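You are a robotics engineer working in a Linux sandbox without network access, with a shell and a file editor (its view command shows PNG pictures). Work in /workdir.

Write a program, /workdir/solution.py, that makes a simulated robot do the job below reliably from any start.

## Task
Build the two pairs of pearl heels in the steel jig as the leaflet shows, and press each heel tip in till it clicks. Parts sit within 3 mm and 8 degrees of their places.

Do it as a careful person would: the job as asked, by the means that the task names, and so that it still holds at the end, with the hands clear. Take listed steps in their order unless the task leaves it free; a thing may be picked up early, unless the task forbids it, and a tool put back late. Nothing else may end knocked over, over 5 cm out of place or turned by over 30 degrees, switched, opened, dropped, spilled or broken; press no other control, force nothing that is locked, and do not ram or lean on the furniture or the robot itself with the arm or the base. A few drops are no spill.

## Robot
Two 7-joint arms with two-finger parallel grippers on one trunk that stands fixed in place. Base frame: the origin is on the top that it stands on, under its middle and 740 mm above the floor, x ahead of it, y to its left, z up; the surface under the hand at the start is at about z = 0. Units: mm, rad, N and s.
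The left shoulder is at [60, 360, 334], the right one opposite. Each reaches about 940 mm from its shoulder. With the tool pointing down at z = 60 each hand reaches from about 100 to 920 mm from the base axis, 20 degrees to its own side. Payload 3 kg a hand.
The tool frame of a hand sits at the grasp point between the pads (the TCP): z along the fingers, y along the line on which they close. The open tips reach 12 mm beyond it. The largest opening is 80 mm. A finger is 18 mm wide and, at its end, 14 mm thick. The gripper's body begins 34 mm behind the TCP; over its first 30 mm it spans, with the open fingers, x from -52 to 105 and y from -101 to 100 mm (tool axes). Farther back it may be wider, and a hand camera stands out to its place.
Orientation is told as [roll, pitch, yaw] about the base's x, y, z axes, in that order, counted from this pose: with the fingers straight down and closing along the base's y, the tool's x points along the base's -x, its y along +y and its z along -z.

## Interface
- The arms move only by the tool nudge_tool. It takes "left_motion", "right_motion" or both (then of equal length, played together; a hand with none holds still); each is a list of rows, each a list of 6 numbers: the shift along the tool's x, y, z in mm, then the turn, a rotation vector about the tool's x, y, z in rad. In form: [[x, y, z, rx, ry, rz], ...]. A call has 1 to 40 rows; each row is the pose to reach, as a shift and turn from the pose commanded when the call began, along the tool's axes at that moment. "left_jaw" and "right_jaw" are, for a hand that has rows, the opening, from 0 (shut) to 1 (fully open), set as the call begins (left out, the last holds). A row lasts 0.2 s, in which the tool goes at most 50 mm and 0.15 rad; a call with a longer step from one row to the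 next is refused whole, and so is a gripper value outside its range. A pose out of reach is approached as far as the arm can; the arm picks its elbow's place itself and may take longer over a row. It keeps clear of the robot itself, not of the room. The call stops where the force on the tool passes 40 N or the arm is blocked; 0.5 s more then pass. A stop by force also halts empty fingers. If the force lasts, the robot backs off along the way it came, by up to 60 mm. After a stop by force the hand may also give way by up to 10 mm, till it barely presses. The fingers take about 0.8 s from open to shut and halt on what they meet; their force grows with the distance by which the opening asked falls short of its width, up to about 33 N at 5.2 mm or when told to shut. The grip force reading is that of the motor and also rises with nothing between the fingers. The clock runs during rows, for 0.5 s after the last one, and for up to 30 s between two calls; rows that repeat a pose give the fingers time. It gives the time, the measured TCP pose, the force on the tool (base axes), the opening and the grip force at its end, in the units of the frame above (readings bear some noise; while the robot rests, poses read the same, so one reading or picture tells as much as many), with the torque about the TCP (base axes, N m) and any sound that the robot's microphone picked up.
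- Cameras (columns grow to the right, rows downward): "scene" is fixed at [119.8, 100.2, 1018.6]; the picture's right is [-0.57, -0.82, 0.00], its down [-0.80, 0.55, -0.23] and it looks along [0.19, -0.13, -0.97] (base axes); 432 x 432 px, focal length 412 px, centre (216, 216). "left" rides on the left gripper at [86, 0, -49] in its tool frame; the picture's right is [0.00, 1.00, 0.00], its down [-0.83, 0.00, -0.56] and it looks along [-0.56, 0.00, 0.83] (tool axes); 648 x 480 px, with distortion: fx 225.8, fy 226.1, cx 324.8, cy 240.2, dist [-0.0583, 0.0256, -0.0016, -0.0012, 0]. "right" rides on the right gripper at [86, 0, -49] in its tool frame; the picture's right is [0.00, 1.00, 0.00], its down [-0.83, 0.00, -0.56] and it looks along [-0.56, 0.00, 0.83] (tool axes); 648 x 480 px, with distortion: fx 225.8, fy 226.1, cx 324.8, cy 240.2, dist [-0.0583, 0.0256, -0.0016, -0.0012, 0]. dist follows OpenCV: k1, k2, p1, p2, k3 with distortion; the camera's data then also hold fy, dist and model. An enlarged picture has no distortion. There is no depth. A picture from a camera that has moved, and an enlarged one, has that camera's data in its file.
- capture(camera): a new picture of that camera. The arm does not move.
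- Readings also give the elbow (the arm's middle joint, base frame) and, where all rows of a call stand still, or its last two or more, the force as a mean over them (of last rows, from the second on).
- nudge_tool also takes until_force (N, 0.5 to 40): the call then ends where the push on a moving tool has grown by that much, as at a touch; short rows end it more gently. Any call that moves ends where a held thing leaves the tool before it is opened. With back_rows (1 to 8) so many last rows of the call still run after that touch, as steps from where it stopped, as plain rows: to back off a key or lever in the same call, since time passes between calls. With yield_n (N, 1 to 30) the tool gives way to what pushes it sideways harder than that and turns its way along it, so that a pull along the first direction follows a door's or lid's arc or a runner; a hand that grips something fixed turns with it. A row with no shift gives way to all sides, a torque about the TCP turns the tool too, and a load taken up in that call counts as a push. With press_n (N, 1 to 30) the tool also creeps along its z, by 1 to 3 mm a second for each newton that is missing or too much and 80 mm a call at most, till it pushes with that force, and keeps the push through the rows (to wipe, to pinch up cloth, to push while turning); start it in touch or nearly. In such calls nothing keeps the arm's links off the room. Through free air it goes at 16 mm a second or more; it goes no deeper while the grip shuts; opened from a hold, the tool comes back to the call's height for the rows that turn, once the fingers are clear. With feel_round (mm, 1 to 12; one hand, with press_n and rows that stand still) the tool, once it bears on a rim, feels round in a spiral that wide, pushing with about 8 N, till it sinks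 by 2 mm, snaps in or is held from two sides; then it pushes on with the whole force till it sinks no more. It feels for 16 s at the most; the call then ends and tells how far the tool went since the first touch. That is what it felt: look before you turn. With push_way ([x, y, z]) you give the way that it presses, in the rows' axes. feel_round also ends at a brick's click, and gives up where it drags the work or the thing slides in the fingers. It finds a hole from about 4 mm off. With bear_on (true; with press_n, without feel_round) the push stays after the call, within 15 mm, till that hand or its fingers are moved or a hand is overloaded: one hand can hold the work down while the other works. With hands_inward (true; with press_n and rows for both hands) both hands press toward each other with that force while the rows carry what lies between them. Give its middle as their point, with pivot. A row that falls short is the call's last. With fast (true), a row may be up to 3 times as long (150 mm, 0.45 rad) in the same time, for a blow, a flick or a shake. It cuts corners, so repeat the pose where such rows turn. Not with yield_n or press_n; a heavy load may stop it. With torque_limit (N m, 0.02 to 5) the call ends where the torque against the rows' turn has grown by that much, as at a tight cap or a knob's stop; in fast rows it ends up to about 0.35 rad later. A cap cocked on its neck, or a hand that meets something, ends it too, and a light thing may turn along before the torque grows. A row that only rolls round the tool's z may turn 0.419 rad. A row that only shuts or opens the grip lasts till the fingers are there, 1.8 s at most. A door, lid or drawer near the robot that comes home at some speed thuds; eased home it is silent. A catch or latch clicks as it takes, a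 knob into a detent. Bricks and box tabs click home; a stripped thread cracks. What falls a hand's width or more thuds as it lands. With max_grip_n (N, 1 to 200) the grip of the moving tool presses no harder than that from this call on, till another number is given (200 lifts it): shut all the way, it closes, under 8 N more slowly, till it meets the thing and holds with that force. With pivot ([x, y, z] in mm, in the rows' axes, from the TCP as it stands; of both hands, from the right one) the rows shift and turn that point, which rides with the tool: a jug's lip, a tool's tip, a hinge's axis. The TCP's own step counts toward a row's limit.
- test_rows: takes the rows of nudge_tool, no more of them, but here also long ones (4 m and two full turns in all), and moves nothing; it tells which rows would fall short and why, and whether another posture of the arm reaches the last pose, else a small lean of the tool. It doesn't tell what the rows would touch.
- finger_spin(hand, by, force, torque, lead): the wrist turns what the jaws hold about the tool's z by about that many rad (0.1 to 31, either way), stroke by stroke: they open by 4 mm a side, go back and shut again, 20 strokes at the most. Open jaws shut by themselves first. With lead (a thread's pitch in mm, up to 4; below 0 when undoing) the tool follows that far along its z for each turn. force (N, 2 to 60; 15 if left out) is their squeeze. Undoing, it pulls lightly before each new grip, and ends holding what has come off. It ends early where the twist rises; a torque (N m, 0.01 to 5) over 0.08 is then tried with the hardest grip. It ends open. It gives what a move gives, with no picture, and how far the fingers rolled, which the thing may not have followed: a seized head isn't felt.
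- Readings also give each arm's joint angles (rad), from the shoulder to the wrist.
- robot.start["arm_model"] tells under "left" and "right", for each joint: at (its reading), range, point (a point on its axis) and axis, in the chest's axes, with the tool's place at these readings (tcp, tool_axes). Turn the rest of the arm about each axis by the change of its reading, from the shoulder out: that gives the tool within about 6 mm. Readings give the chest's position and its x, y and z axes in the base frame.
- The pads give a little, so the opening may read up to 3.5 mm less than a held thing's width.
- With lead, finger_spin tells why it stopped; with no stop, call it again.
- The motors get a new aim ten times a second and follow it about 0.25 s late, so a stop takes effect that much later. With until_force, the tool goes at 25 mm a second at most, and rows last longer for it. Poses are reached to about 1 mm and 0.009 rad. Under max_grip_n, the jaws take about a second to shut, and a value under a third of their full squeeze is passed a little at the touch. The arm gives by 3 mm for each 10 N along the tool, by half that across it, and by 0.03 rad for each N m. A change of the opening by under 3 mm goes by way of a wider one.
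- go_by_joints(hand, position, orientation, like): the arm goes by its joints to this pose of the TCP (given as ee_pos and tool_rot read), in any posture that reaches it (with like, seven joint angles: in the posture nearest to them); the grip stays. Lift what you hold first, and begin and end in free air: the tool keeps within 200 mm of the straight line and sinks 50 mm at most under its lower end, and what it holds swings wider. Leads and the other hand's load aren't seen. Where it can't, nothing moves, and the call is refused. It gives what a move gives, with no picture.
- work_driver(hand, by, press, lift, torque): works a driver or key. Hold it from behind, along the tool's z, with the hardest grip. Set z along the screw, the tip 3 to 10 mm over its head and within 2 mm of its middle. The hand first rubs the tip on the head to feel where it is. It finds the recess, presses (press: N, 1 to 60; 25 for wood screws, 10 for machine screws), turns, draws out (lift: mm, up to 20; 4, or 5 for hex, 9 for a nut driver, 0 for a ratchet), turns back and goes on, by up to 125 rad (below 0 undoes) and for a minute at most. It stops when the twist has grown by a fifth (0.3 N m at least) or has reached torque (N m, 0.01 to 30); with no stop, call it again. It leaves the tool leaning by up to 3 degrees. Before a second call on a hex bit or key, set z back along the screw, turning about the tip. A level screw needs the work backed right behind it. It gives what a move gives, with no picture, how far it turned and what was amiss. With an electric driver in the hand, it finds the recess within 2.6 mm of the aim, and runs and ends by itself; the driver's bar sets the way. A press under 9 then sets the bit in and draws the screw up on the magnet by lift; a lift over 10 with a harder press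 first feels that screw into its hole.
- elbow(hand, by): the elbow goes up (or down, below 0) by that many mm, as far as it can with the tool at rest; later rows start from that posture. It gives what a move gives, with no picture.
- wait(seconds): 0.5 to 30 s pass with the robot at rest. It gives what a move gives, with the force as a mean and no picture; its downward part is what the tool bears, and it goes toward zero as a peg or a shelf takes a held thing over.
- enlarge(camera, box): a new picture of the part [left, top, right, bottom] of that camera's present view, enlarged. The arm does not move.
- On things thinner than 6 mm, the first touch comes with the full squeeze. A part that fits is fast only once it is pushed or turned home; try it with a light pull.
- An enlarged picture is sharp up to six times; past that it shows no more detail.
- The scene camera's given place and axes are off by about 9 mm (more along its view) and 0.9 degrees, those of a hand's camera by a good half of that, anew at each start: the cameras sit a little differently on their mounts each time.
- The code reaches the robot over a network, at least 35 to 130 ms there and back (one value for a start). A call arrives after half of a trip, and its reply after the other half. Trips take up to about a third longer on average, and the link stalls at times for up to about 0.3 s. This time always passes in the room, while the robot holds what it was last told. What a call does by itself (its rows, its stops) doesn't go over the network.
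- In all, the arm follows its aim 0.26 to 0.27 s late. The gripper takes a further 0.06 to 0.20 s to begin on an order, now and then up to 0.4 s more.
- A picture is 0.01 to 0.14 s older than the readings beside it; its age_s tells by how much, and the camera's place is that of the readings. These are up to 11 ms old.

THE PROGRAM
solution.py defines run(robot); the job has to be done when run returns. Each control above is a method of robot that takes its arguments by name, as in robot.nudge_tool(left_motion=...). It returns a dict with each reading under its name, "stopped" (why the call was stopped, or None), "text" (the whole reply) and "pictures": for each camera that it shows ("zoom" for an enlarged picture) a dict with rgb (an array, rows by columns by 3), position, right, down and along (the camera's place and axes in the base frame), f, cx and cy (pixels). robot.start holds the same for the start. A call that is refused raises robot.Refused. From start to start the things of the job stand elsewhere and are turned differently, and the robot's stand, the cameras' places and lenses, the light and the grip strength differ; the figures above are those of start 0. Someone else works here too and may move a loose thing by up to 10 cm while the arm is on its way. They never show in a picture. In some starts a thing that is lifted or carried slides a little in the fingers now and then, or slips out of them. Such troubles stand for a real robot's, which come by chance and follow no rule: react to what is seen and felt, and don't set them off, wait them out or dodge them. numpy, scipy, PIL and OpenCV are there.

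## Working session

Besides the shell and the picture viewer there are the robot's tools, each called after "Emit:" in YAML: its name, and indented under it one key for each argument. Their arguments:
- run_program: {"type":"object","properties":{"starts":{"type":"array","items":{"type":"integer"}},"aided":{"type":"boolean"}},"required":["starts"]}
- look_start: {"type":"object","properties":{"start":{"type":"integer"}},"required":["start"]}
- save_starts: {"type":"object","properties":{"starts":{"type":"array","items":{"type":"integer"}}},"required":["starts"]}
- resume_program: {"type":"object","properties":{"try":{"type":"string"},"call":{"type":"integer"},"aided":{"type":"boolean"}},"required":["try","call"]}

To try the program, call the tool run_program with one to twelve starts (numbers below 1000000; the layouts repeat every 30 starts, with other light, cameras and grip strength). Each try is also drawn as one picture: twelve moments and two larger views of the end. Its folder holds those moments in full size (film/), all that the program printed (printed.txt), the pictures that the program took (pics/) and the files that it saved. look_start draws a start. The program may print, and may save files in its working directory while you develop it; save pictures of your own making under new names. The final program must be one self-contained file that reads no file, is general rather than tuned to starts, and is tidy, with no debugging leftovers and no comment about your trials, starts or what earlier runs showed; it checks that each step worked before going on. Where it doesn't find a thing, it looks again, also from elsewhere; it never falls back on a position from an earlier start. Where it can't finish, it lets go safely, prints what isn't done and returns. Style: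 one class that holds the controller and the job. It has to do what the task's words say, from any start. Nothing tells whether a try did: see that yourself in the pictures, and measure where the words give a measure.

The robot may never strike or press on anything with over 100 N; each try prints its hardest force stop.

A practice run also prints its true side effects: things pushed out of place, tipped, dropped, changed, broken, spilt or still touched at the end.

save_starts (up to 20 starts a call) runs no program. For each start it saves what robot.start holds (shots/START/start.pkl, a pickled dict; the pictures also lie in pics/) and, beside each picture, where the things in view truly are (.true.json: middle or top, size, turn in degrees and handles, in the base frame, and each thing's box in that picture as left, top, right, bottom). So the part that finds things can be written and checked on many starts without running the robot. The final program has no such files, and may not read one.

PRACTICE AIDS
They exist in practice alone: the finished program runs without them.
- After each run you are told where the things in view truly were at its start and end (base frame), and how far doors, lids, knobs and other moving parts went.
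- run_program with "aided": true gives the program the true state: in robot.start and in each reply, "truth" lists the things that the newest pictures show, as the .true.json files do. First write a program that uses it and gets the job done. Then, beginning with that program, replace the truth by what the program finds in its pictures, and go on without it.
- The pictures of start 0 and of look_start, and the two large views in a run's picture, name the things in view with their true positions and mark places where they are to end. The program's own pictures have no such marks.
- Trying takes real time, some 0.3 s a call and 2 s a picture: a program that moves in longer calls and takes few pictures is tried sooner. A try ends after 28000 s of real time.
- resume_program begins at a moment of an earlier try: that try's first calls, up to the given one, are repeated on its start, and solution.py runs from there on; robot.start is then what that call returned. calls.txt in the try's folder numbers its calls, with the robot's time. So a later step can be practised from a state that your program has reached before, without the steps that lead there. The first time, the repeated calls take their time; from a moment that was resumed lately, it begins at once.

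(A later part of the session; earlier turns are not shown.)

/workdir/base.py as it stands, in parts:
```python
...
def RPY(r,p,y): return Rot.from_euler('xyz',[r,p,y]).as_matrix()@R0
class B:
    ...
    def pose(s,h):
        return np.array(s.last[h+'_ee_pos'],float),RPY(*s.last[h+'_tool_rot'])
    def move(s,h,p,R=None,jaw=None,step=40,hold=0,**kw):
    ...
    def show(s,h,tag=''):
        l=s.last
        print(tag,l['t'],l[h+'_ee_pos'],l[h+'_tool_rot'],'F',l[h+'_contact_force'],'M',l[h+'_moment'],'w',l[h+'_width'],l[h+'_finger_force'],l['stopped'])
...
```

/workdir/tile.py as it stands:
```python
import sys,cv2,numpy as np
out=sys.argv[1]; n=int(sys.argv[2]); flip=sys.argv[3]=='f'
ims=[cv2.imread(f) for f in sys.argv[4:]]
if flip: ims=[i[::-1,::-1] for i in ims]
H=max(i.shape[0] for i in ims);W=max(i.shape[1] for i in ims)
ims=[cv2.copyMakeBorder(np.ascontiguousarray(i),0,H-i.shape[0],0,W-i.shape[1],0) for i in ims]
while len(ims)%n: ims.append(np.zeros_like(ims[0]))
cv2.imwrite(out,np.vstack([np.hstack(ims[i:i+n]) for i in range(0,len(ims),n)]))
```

```bash
cd /workdir; cat base.py > solution.py; cat >> solution.py <<'E'
def run(robot):
    b=B(robot); log=[]
    def snap(h,box=None):
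        z=(robot.enlarge(camera=h,box=box)['pictures']['zoom'] if box else robot.capture(camera=h)['pictures'][h])
        p,R=b.pose(h)
        print('   mount',np.round(R.T@(z['position']-p),2),np.round(Rot.from_matrix(R.T@np.c_[z['right'],z['down'],z['along']]).as_rotvec(),4))
        log.append((h,z,p,R))
    def go(h,p,R,**k):
        b.move(h,p,R,**k); q,Q=b.pose(h)
        print('cmd',np.round(p,1),'err',np.round(q-p,1),np.round(Rot.from_matrix(Q@R.T).as_rotvec(),3),b.last['stopped'],b.last['t'],b.last[h+'_joint angles'])
    snap('left');snap('right')
    go('left',[450,380,330],RPY(0,0,0))
    h='right'
    for yaw,pitch,dist,dy in [(0,0.6,260,0),(0,0.3,200,0),(0,0.0,200,60),(0,0.0,200,-60),(1.0,0.3,220,0),(1.5,0.6,250,0),(-1.0,0.3,220,0),(-1.2,0.6,250,0)]:
        R=RPY(0,pitch,yaw); al=R@np.array([-.563,0,.826])
        p=np.array([346,4+dy,25])-al*dist-R@np.array([86,0,-49.])
        go(h,p,R)
        b.last=robot.wait(seconds=1); print('   after wait',np.round(b.pose(h)[0]-p,1))
        snap(h,[124,92,524,388])
        if dist<=220:
            snap(h,[164,140,344,300]);snap(h,[304,140,484,300])
    go(h,[346,4,200],RPY(0,0,0))
    for d in ([0,0,-1],[0,0,-1],[0,0,-1],[0,0,1],[0,0,1],[1,0,0],[1,0,0],[-.5,0,0],[0,.5,0],[0,.5,0],[0,-.5,0],[0,0,0],[0,0,-30],[0,0,30]):
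        go(h,b.pose(h)[0]+d,RPY(0,0,0))
    for j in (1,0.5,0.2,0):
        go(h,b.pose(h)[0],RPY(0,0,0),jaw=j,hold=4); b.show(h); snap(h,[200,250,450,435])
    go('right',[400,-60,200],RPY(0,0,0),jaw=0.5)
    go('left',[400,300,300],RPY(0,0,-1.57))
    go('left',[400,220,260],RPY(0,-0.8,-1.57))
    snap('left'); snap('left',[200,100,450,285])
    go('right',[400,-60,200],RPY(0,0,1.57))
    snap('left'); snap('left',[200,100,450,285])
    pickle.dump(log,open('log.pkl','wb'))
E
```

```text
(no output)
```

Emit:
run_program:
  starts: [0]

```text
start 0: the program ran to its end; ended at 68 s after 68 calls; force stops 0; side effects: none; picture: runs/005_start0/film.png
truly, at the start (base frame, mm): keeper plate middle [466.0, 4.0, 25.0], turned -90.0 degrees; pink heel block middle [182.0, 105.0, 39.0], turned -4.0 degrees; gold crystal ring middle [456.0, -176.0, 13.0], turned -65.0 degrees; white pearl middle [460.0, 362.0, 22.0], turned -112.0 degrees; pink heel block middle [316.0, -363.0, 39.0], turned -67.0 degrees; gold crystal ring middle [233.0, 319.0, 13.0], turned -46.0 degrees; white pearl middle [249.0, 136.0, 22.0], turned -73.0 degrees; silver heel block middle [270.0, -279.0, 43.0], turned -47.0 degrees; silver crystal ring middle [138.0, -12.0, 4.0], turned 174.0 degrees; grey pearl middle [372.0, -314.0, 22.0], turned 0.0 degrees; silver heel block middle [190.0, 285.0, 39.0], turned -3.0 degrees; silver crystal ring middle [411.0, -43.0, 13.0], turned -114.0 degrees; grey pearl middle [489.0, 272.0, 22.0], turned -122.0 degrees; heel tip middle [336.0, 327.0, 21.0], turned -26.0 degrees; heel tip middle [380.0, 307.0, 21.0], turned 134.0 degrees; heel tip middle [161.0, -210.0, 12.0], turned 9.0 degrees
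truly, at the end (base frame, mm): keeper plate middle [466.0, 4.0, 25.0], turned -90.0 degrees; pink heel block middle [182.0, 105.0, 39.0], turned -4.0 degrees; gold crystal ring middle [456.0, -176.0, 13.0], turned -65.0 degrees; white pearl middle [460.0, 362.0, 22.0], turned -112.0 degrees; pink heel block middle [316.0, -363.0, 39.0], turned -67.0 degrees; gold crystal ring middle [233.0, 319.0, 13.0], turned -46.0 degrees; white pearl middle [249.0, 136.0, 22.0], turned -73.0 degrees; silver heel block middle [270.0, -279.0, 43.0], turned -47.0 degrees; silver crystal ring middle [138.0, -12.0, 4.0], turned 174.0 degrees; grey pearl middle [372.0, -314.0, 22.0], turned 0.0 degrees; silver heel block middle [190.0, 285.0, 39.0], turned -3.0 degrees; silver crystal ring middle [411.0, -43.0, 13.0], turned -114.0 degrees; grey pearl middle [489.0, 272.0, 22.0], turned -122.0 degrees; heel tip middle [336.0, 327.0, 21.0], turned -26.0 degrees; heel tip middle [380.0, 307.0, 21.0], turned 134.0 degrees; heel tip middle [161.0, -210.0, 12.0], turned 9.0 degrees
.5   4.4 198.7] err [ 0.5  0.6 -0.1] [-0.002 -0.005 -0.   ] None 46.1 [0.604, -0.035, 0.298, 2.496, 0.009, 0.679, 0.897]
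cmd [349.    4.5 198.6] err [-0.7 -0.8  0.2] [ 0.004  0.003 -0.   ] None 46.9 [0.604, -0.038, 0.297, 2.499, 0.024, 0.677, 0.883]
cmd [348.3   3.7 198.8] err [ 0.1  0.4 -0.1] [-0.011  0.     0.   ] None 47.8 [0.604, -0.033, 0.298, 2.492, 0.007, 0.689, 0.897]
cmd [348.4   4.1 168.7] err [0.7 1.1 0.5] [ 0.002  0.003 -0.   ] None 48.6 [0.6, 0.037, 0.298, 2.508, -0.012, 0.599, 0.909]
cmd [349.1   5.2 199.2] err [-0.8 -0.3  1. ] [ 0.007 -0.002  0.   ] None 49.6 [0.6, -0.042, 0.302, 2.501, 0.024, 0.675, 0.883]
cmd [348.3   4.9 200.2] err [ 0.1  0.2 -0.1] [-0.005 -0.003 -0.   ] None 51.3 [0.6, -0.038, 0.304, 2.494, 0.007, 0.686, 0.899]
 51.3 [348.4, 5.1, 200.1] [-0.005, -0.003, 0.0] F [-0.2, -0.6, -0.5] M [0.0, -0.02, 0.0] w 80.0 0.0 None
   mount [ 85.86   0.16 -48.46] [-0.4697 -0.4685  1.5203]
cmd [348.4   5.1 200.1] err [ 0.8 -0.7  0.1] [0.    0.003 0.   ] None 53.2 [0.599, -0.037, 0.302, 2.492, 0.021, 0.688, 0.885]
 53.2 [349.2, 4.4, 200.2] [0.0, 0.003, 0.0] F [0.3, 0.3, -0.1] M [-0.01, 0.0, 0.0] w 40.2 0.0 None
   mount [ 85.95   0.3  -48.34] [-0.4685 -0.4674  1.5207]
cmd [349.2   4.4 200.2] err [ 0.   0.  -0.1] [0.    0.003 0.   ] None 55.0 [0.599, -0.037, 0.302, 2.492, 0.021, 0.686, 0.885]
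 55.0 [349.2, 4.4, 200.1] [0.0, 0.003, 0.0] F [-0.7, -0.3, 0.6] M [-0.04, -0.02, 0.0] w 16.3 0.1 None
   mount [ 85.95   0.4  -48.34] [-0.4685 -0.4674  1.5207]
cmd [349.2   4.4 200.1] err [-1.1  0.5 -0.8] [ 0.    -0.002  0.   ] None 56.8 [0.6, -0.037, 0.304, 2.498, 0.014, 0.679, 0.894]
 56.8 [348.1, 4.9, 199.3] [0.0, -0.002, 0.0] F [0.9, -0.3, -0.2] M [0.0, 0.02, 0.02] w 0.0 25.9 None
   mount [ 85.9    0.3  -48.17] [-0.4694 -0.4677  1.5206]
cmd [400 -60 200] err [ 0.2  0.1 -1.7] [ 0.002 -0.002  0.   ] None 58.2 [0.513, -0.066, 0.211, 2.534, 0.023, 0.668, 0.705]
cmd [400 300 300] err [ 0.6  0.7 -1.2] [0.005 0.    0.003] None 62.2 [0.372, -0.611, -0.195, 2.733, -0.136, 1.018, -1.283]
cmd [400 220 260] err [-0.7 -0.6  1.1] [-0.005  0.    -0.004] None 64.2 [0.838, -0.613, -0.749, 2.855, 0.618, 0.717, -1.88]
   mount [ 85.04  -0.   -48.77] [-0.4662 -0.4682  1.5205]
   mount [ 84.97  -0.   -48.84] [-0.4657 -0.468   1.5205]
cmd [400 -60 200] err [ 0.  -0.3  0.8] [ 0.002  0.004 -0.001] None 67.8 [0.567, -0.07, 0.155, 2.532, 0.023, 0.681, -0.864]
   mount [ 85.18  -0.1  -48.91] [-0.4667 -0.466   1.5212]
   mount [ 85.11  -0.   -48.98] [-0.4667 -0.466   1.5213]
```

```bash
cd /workdir; d=$(ls -d runs/* | tail -1); ls $d; cat $d/printed.txt; ls $d/pics | grep png | tail -12 | tr '\n' ' '
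```

```text
calls.txt
film
film.png
log.pkl
pics
printed.txt
solution.py
   mount [ 86.2  -0.7 -49.9] [-0.4698 -0.4674  1.5203]
   mount [ 86.    0.1 -48.3] [-0.4695 -0.4675  1.5198]
cmd [450 380 330] err [-0.2 -0.3  0.2] [0. 0. 0.] None 2.7 [-0.005, -0.482, -0.042, 2.56, -0.023, 1.061, -0.031]
cmd [389.8   4.  195.9] err [-1.4  0.9 -1.6] [ 0.002 -0.001  0.001] None 5.1 [0.408, 0.288, 0.307, 2.066, 0.311, 1.279, 0.559]
   after wait [-1.   0.5 -1.4]
   mount [ 85.79   0.18 -48.34] [-0.4709 -0.4672  1.5195]
cmd [354.9   4.  143.9] err [ 1.  -0.9  1.3] [-0.003  0.002 -0.004] None 8.3 [0.497, 0.187, 0.328, 2.353, 0.216, 0.831, 0.667]
   after wait [ 1.1 -0.8  1.6]
   mount [ 86.01   0.27 -48.52] [-0.4692 -0.4672  1.5211]
   mount [ 86.01   0.27 -48.52] [-0.4692 -0.4672  1.5211]
   mount [ 86.04   0.27 -48.61] [-0.4692 -0.4672  1.5211]
cmd [319.4  64.  141.2] err [-0.8  0.8  1.5] [-0.002  0.002  0.004] None 11.6 [0.688, 0.183, 0.326, 2.407, -0.106, 0.565, 1.096]
   after wait [-0.9  0.7  1.3]
   mount [ 8.585e+01  3.000e-02 -4.844e+01] [-0.4683 -0.4662  1.5211]
   mount [ 8.585e+01  3.000e-02 -4.834e+01] [-0.4683 -0.4662  1.5211]
   mount [ 8.585e+01  3.000e-02 -4.834e+01] [-0.4683 -0.4662  1.5211]
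cmd [319.4 -56.  141.2] err [ 0.1 -0.2 -1.7] [ 0.003 -0.005 -0.002] None 15.1 [0.585, -0.052, 0.286, 2.733, 0.03, 0.454, 0.845]
   after wait [-0.1 -0.1 -1.6]
   mount [ 85.96   0.23 -48.46] [-0.4704 -0.4687  1.5202]
   mount [ 85.96   0.23 -48.46] [-0.4704 -0.4687  1.5202]
   mount [ 85.96   0.23 -48.46] [-0.4704 -0.4687  1.5202]
cmd [347.6   6.6 163. ] err [0.6 0.  1. ] [-0.002  0.001 -0.002] None 19.5 [0.595, 0.182, 0.319, 2.278, -0.096, 0.995, -0.016]
   after wait [0.6 0.  1. ]
   mount [ 85.48   0.29 -48.68] [-0.4688 -0.4691  1.5205]
   mount [ 85.48   0.29 -48.68] [-0.4688 -0.4691  1.5205]
   mount [ 85.48   0.29 -48.68] [-0.4687 -0.4691  1.5205]
cmd [349.1  47.6 185.9] err [ 0.9 -0.6 -0.9] [0.    0.002 0.005] None 23.1 [0.71, 0.386, 0.365, 1.941, -0.367, 1.424, -0.251]
   after wait [ 0.2 -0.8 -0.2]
   mount [ 8.557e+01 -3.000e-02 -4.857e+01] [-0.4683 -0.4688  1.5203]
cmd [347.6   1.4 163. ] err [-0.5 -0.1 -0.4] [-0.     0.     0.002] None 29.7 [0.628, 0.031, 0.232, 2.552, 0.567, 0.541, 1.372]
   after wait [-0.7 -0.3 -0.6]
   mount [ 8.645e+01 -4.000e-02 -4.806e+01] [-0.4688 -0.4667  1.5213]
   mount [ 8.645e+01 -4.000e-02 -4.806e+01] [-0.4688 -0.4667  1.5212]
   mount [ 8.639e+01  5.000e-02 -4.808e+01] [-0.4688 -0.4667  1.5213]
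cmd [361.9 -36.8 185.9] err [-1.   0.8  0.5] [ 0.001  0.002 -0.003] None 32.9 [0.552, -0.075, 0.155, 2.621, 1.063, 0.674, 1.025]
   after wait [-0.9  0.8  0.2]
   mount [ 85.82  -0.19 -48.64] [-0.4674 -0.4655  1.5199]
cmd [346   4 200] err [ 0.   0.4 -0.7] [-0.003 -0.004  0.002] None 37.6 [0.607, -0.042, 0.3, 2.503, 0.01, 0.681, 0.897]
cmd [346.    4.4 198.3] err [ 1.2 -1.   0. ] [ 0.002  0.003 -0.   ] None 38.4 [0.606, -0.04, 0.297, 2.503, 0.024, 0.677, 0.883]
cmd [347.2   3.4 197.3] err [0.  0.  1.1] [ 0.002  0.003 -0.   ] None 39.3 [0.606, -0.04, 0.297, 2.503, 0.024, 0.677, 0.883]
cmd [347.2   3.4 197.4] err [-0.2  0.2 -0.7] [-0.004 -0.003 -0.   ] None 40.1 [0.606, -0.037, 0.298, 2.505, 0.009, 0.672, 0.897]
cmd [347.    3.6 197.7] err [0.1 0.1 0.3] [ 0.004  0.001 -0.   ] None 41.0 [0.606, -0.04, 0.297, 2.503, 0.024, 0.675, 0.885]
cmd [347.1   3.7 199. ] err [-0.1  0.1  0.1] [-0.002 -0.005 -0.   ] None 41.8 [0.606, -0.042, 0.298, 2.503, 0.012, 0.677, 0.895]
cmd [348.    3.8 199.1] err [ 0.5  0.  -0.5] [ 0.002  0.003 -0.   ] None 42.7 [0.604, -0.038, 0.297, 2.499, 0.024, 0.679, 0.883]
cmd [349.5   3.8 198.6] err [-0.1 -0.6  0.1] [ 0.002  0.003 -0.   ] None 43.5 [0.604, -0.038, 0.295, 2.499, 0.023, 0.679, 0.88]
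cmd [348.9   3.2 198.7] err [ 0.3  0.1 -0.1] [-0.002 -0.005 -0.   ] None 44.4 [0.604, -0.038, 0.297, 2.499, 0.01, 0.677, 0.894]
cmd [349.2   3.8 198.6] err [-0.7  0.1  0.1] [ 0.003  0.004 -0.   ] None 45.2 [0.604, -0.038, 0.297, 2.499, 0.024, 0.679, 0.883]
cmd [348.5   4.4 198.7] err [ 0.5  0.6 -0.1] [-0.002 -0.005 -0.   ] None 46.1 [0.604, -0.035, 0.298, 2.496, 0.009, 0.679, 0.897]
cmd [349.    4.5 198.6] err [-0.7 -0.8  0.2] [ 0.004  0.003 -0.   ] None 46.9 [0.604, -0.038, 0.297, 2.499, 0.024, 0.677, 0.883]
cmd [348.3   3.7 198.8] err [ 0.1  0.4 -0.1] [-0.011  0.     0.   ] None 47.8 [0.604, -0.033, 0.298, 2.492, 0.007, 0.689, 0.897]
cmd [348.4   4.1 168.7] err [0.7 1.1 0.5] [ 0.002  0.003 -0.   ] None 48.6 [0.6, 0.037, 0.298, 2.508, -0.012, 0.599, 0.909]
cmd [349.1   5.2 199.2] err [-0.8 -0.3  1. ] [ 0.007 -0.002  0.   ] None 49.6 [0.6, -0.042, 0.302, 2.501, 0.024, 0.675, 0.883]
cmd [348.3   4.9 200.2] err [ 0.1  0.2 -0.1] [-0.005 -0.003 -0.   ] None 51.3 [0.6, -0.038, 0.304, 2.494, 0.007, 0.686, 0.899]
 51.3 [348.4, 5.1, 200.1] [-0.005, -0.003, 0.0] F [-0.2, -0.6, -0.5] M [0.0, -0.02, 0.0] w 80.0 0.0 None
   mount [ 85.86   0.16 -48.46] [-0.4697 -0.4685  1.5203]
cmd [348.4   5.1 200.1] err [ 0.8 -0.7  0.1] [0.    0.003 0.   ] None 53.2 [0.599, -0.037, 0.302, 2.492, 0.021, 0.688, 0.885]
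 53.2 [349.2, 4.4, 200.2] [0.0, 0.003, 0.0] F [0.3, 0.3, -0.1] M [-0.01, 0.0, 0.0] w 40.2 0.0 None
   mount [ 85.95   0.3  -48.34] [-0.4685 -0.4674  1.5207]
cmd [349.2   4.4 200.2] err [ 0.   0.  -0.1] [0.    0.003 0.   ] None 55.0 [0.599, -0.037, 0.302, 2.492, 0.021, 0.686, 0.885]
 55.0 [349.2, 4.4, 200.1] [0.0, 0.003, 0.0] F [-0.7, -0.3, 0.6] M [-0.04, -0.02, 0.0] w 16.3 0.1 None
   mount [ 85.95   0.4  -48.34] [-0.4685 -0.4674  1.5207]
cmd [349.2   4.4 200.1] err [-1.1  0.5 -0.8] [ 0.    -0.002  0.   ] None 56.8 [0.6, -0.037, 0.304, 2.498, 0.014, 0.679, 0.894]
 56.8 [348.1, 4.9, 199.3] [0.0, -0.002, 0.0] F [0.9, -0.3, -0.2] M [0.0, 0.02, 0.02] w 0.0 25.9 None
   mount [ 85.9    0.3  -48.17] [-0.4694 -0.4677  1.5206]
cmd [400 -60 200] err [ 0.2  0.1 -1.7] [ 0.002 -0.002  0.   ] None 58.2 [0.513, -0.066, 0.211, 2.534, 0.023, 0.668, 0.705]
cmd [400 300 300] err [ 0.6  0.7 -1.2] [0.005 0.    0.003] None 62.2 [0.372, -0.611, -0.195, 2.733, -0.136, 1.018, -1.283]
cmd [400 220 260] err [-0.7 -0.6  1.1] [-0.005  0.    -0.004] None 64.2 [0.838, -0.613, -0.749, 2.855, 0.618, 0.717, -1.88]
   mount [ 85.04  -0.   -48.77] [-0.4662 -0.4682  1.5205]
   mount [ 84.97  -0.   -48.84] [-0.4657 -0.468   1.5205]
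cmd [400 -60 200] err [ 0.  -0.3  0.8] [ 0.002  0.004 -0.001] None 67.8 [0.567, -0.07, 0.155, 2.532, 0.023, 0.681, -0.864]
   mount [ 85.18  -0.1  -48.91] [-0.4667 -0.466   1.5212]
   mount [ 85.11  -0.   -48.98] [-0.4667 -0.466   1.5213]
037_zoom.png 038_zoom.png 039_zoom.png 042_zoom.png 063_zoom.png 065_zoom.png 067_zoom.png 070_zoom.png 075_left.png 076_zoom.png 079_left.png 080_zoom.png 
```

```bash
cd /workdir; p=runs/005_start0/pics; python3 tile.py v/a.png 3 f $p/063_zoom.png $p/065_zoom.png $p/070_zoom.png $p/075_left.png $p/079_left.png $p/080_zoom.png
```

```text
(no output)
```

View /workdir/v/a.png

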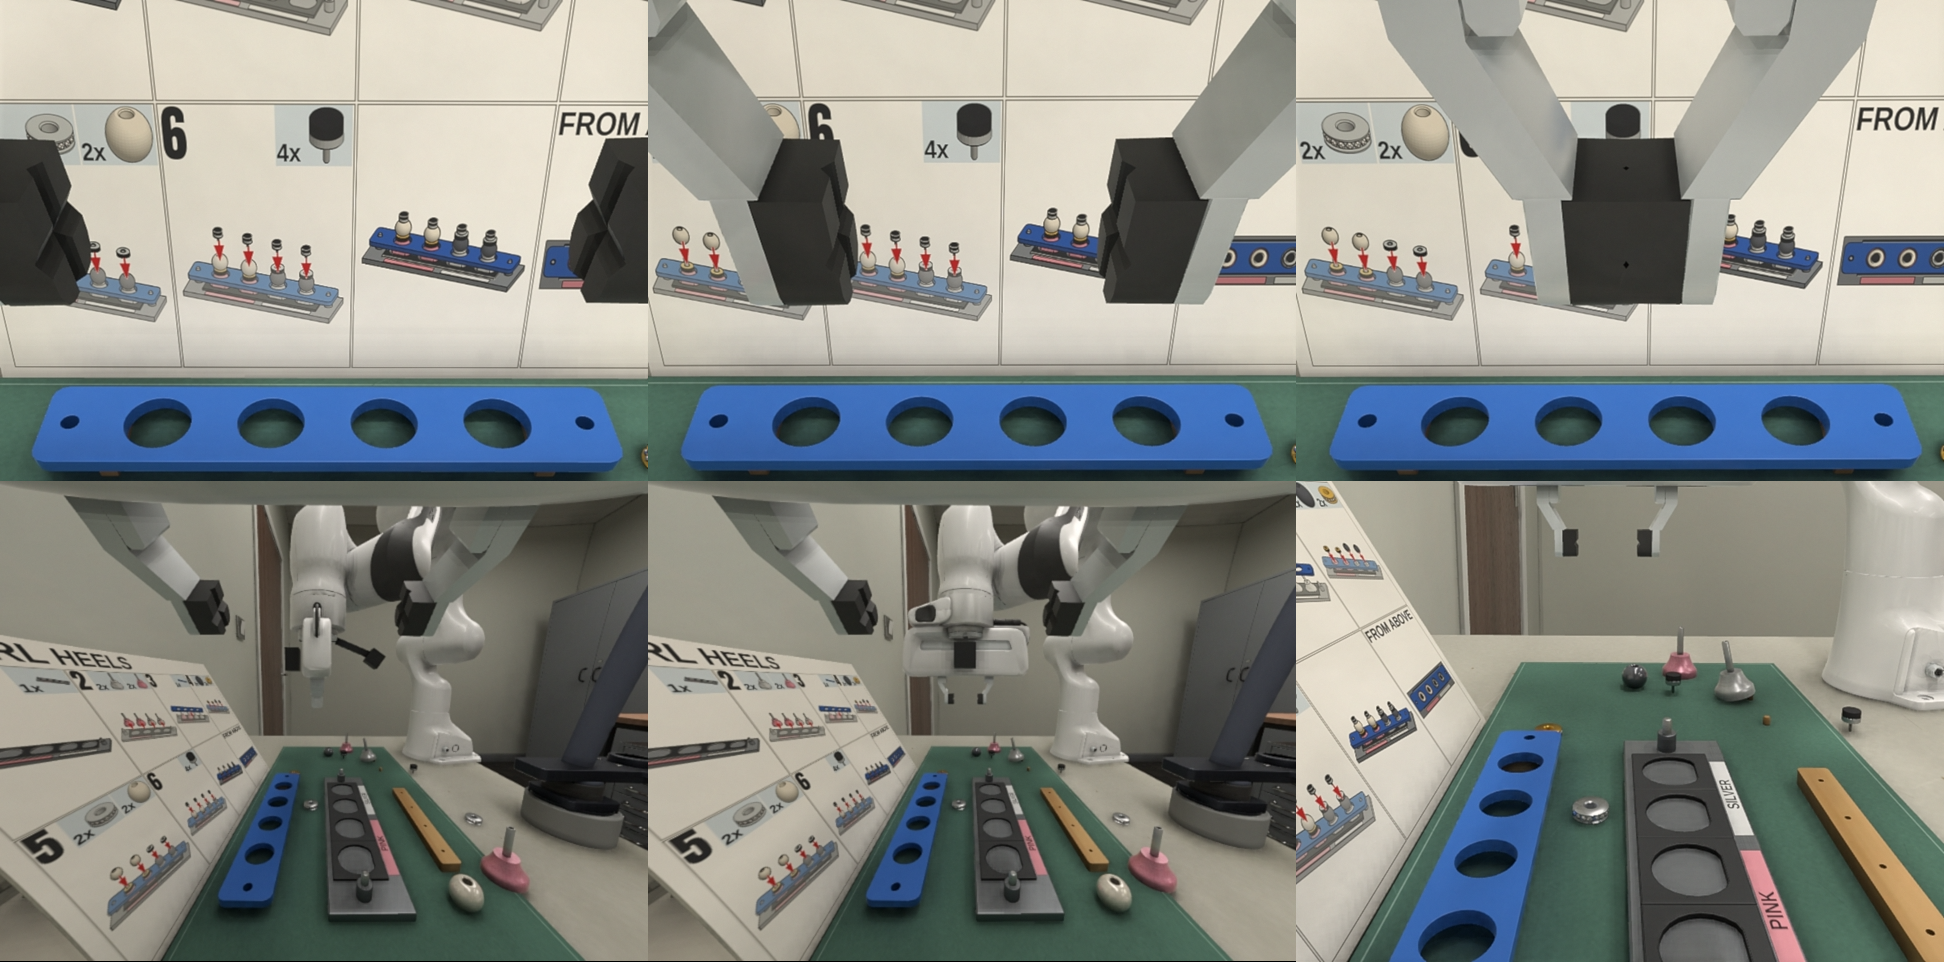

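```bash
cd /workdir; cat > gv.py <<'E'
import pickle,numpy as np,cv2
log=pickle.load(open('runs/005_start0/log.pkl','rb'))
def proj(z,P):
    d=np.asarray(P,float)-z['position']; x=d@z['right']/(d@z['along']); y=d@z['down']/(d@z['along'])
    if 'dist' in z:
        k1,k2,p1,p2,_=z['dist']; r2=x*x+y*y; k=1+k1*r2+k2*r2*r2
        x,y=x*k+2*p1*x*y+p2*(r2+2*x*x),y*k+p1*(r2+2*y*y)+2*p2*x*y
    return np.stack([z['cx']+z['f']*x,z['cy']+z.get('fy',z['f'])*y],-1)
outs=[]
for k in (-4,-2):
    z=log[k][1]; S=4
    im=cv2.resize(z['rgb'][:,:,::-1],None,fx=S,fy=S,interpolation=cv2.INTER_CUBIC)
    for dx in range(-120,121,20):
        P=np.array([[400+dx,-60,200+t] for t in np.linspace(-20,260,30)]); cv2.polylines(im,[(proj(z,P)*S).astype(np.int32)],False,(0,255,255) if dx%100==0 else (0,120,0),1)
    for dz in range(-20,261,20):
        P=np.array([[400+t,-60,200+dz] for t in np.linspace(-120,120,30)]); cv2.polylines(im,[(proj(z,P)*S).astype(np.int32)],False,(0,255,255) if dz%100==0 else (0,120,0),1)
    outs.append(im[230*S:460*S,230*S:420*S][::-1,::-1])
cv2.imwrite('v/a.png',np.hstack(outs))
E
python3 gv.py; p=runs/005_start0/pics; ls $p | grep png | tr '\n' ' '
```

```text
000_left.png 000_right.png 000_scene.png 001_left.png 002_right.png 007_zoom.png 010_zoom.png 011_zoom.png 013_zoom.png 016_zoom.png 017_zoom.png 018_zoom.png 022_zoom.png 023_zoom.png 024_zoom.png 027_zoom.png 028_zoom.png 029_zoom.png 033_zoom.png 037_zoom.png 038_zoom.png 039_zoom.png 042_zoom.png 063_zoom.png 065_zoom.png 067_zoom.png 070_zoom.png 075_left.png 076_zoom.png 079_left.png 080_zoom.png 
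```

View /workdir/v/a.png

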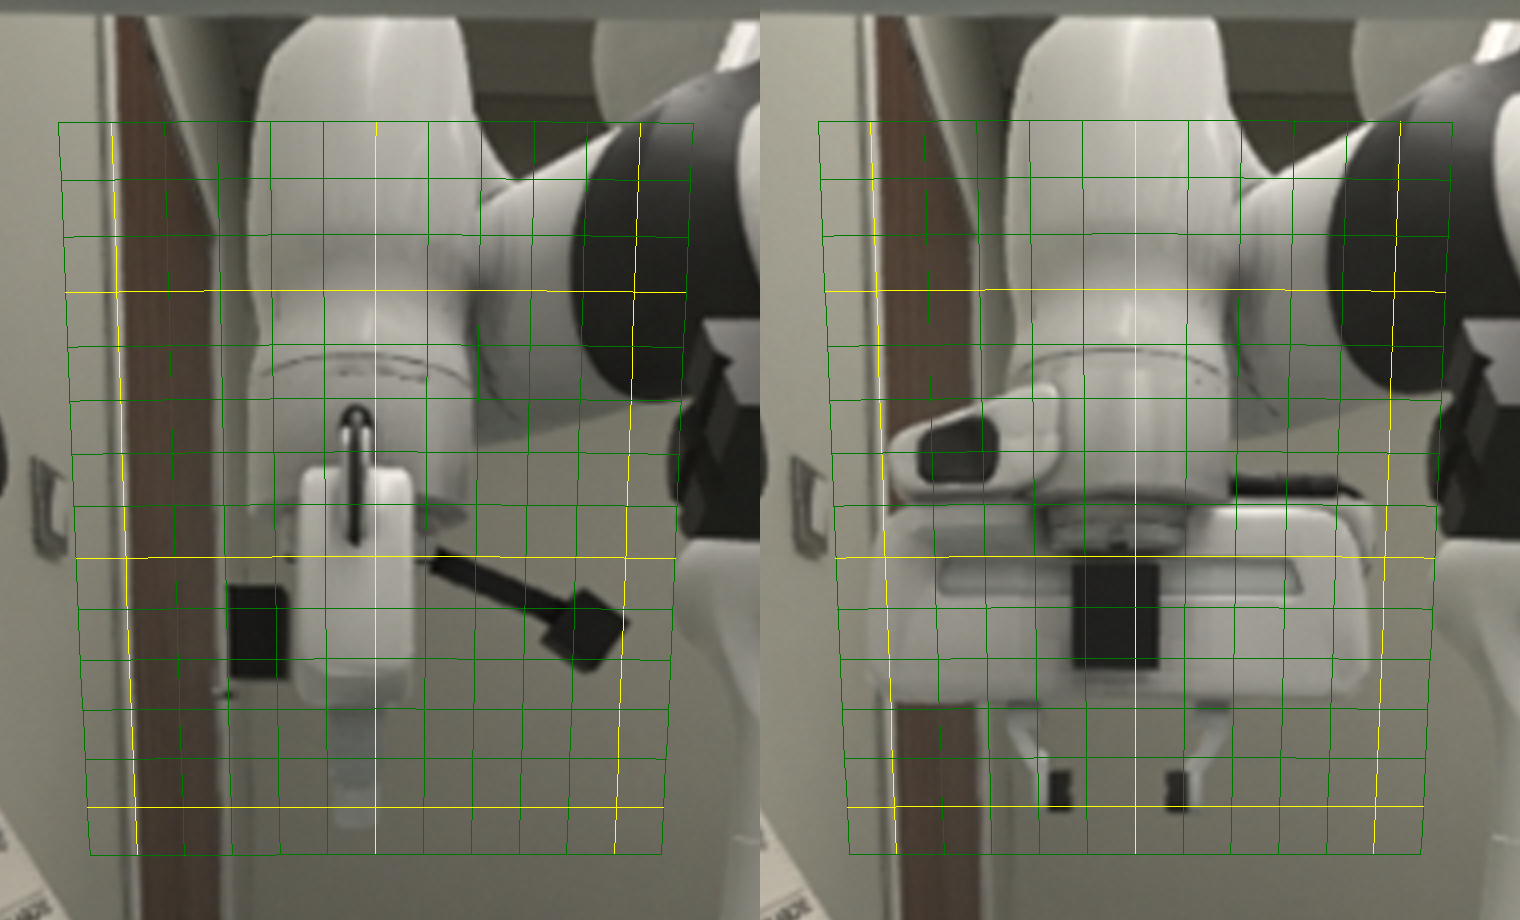

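```bash
cd /workdir; cat > dv.py <<'E'
import pickle,numpy as np,cv2
from scipy.spatial.transform import Rotation as Rot
def proj(z,P):
    d=np.asarray(P,float)-z['position']; x=d@z['right']/(d@z['along']); y=d@z['down']/(d@z['along'])
    if 'dist' in z:
        k1,k2,p1,p2,_=z['dist']; r2=x*x+y*y; k=1+k1*r2+k2*r2*r2
        x,y=x*k+2*p1*x*y+p2*(r2+2*x*x),y*k+p1*(r2+2*y*y)+2*p2*x*y
    return np.stack([z['cx']+z['f']*x,z['cy']+z.get('fy',z['f'])*y],-1)
def ortho(z,x0,x1,y0,y1,h,s,grid=0):
    X,Y=np.meshgrid(np.arange(x1,x0,-1/s),np.arange(y1,y0,-1/s),indexing='ij')
    uv=proj(z,np.stack([X,Y,X*0+h],-1)).astype(np.float32)
    im=cv2.remap(z['rgb'][:,:,::-1],uv[...,0],uv[...,1],cv2.INTER_CUBIC)
    if grid:
        for x in range(int(np.ceil(x0/grid)*grid),int(x1),grid):
            r=int((x1-x)*s); im[min(r,len(im)-1),::4]=(0,255,255); cv2.putText(im,str(x),(2,r),0,.4,(0,255,255))
        for y in range(int(np.ceil(y0/grid)*grid),int(y1),grid):
            c=int((y1-y)*s); im[::4,min(c,im.shape[1]-1)]=(0,255,255); cv2.putText(im,str(y),(c,12),0,.4,(0,255,255))
    return im
E
python3 -c "
from dv import *
log=pickle.load(open('runs/005_start0/log.pkl','rb'))
a=ortho(log[5][1],290,400,-10,170,20,9,10)
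b=ortho(log[2][1],190,530,-190,200,20,4,20)
cv2.imwrite('v/a.png',a);cv2.imwrite('v/b.png',b)
"
```

```text
(no output)
```

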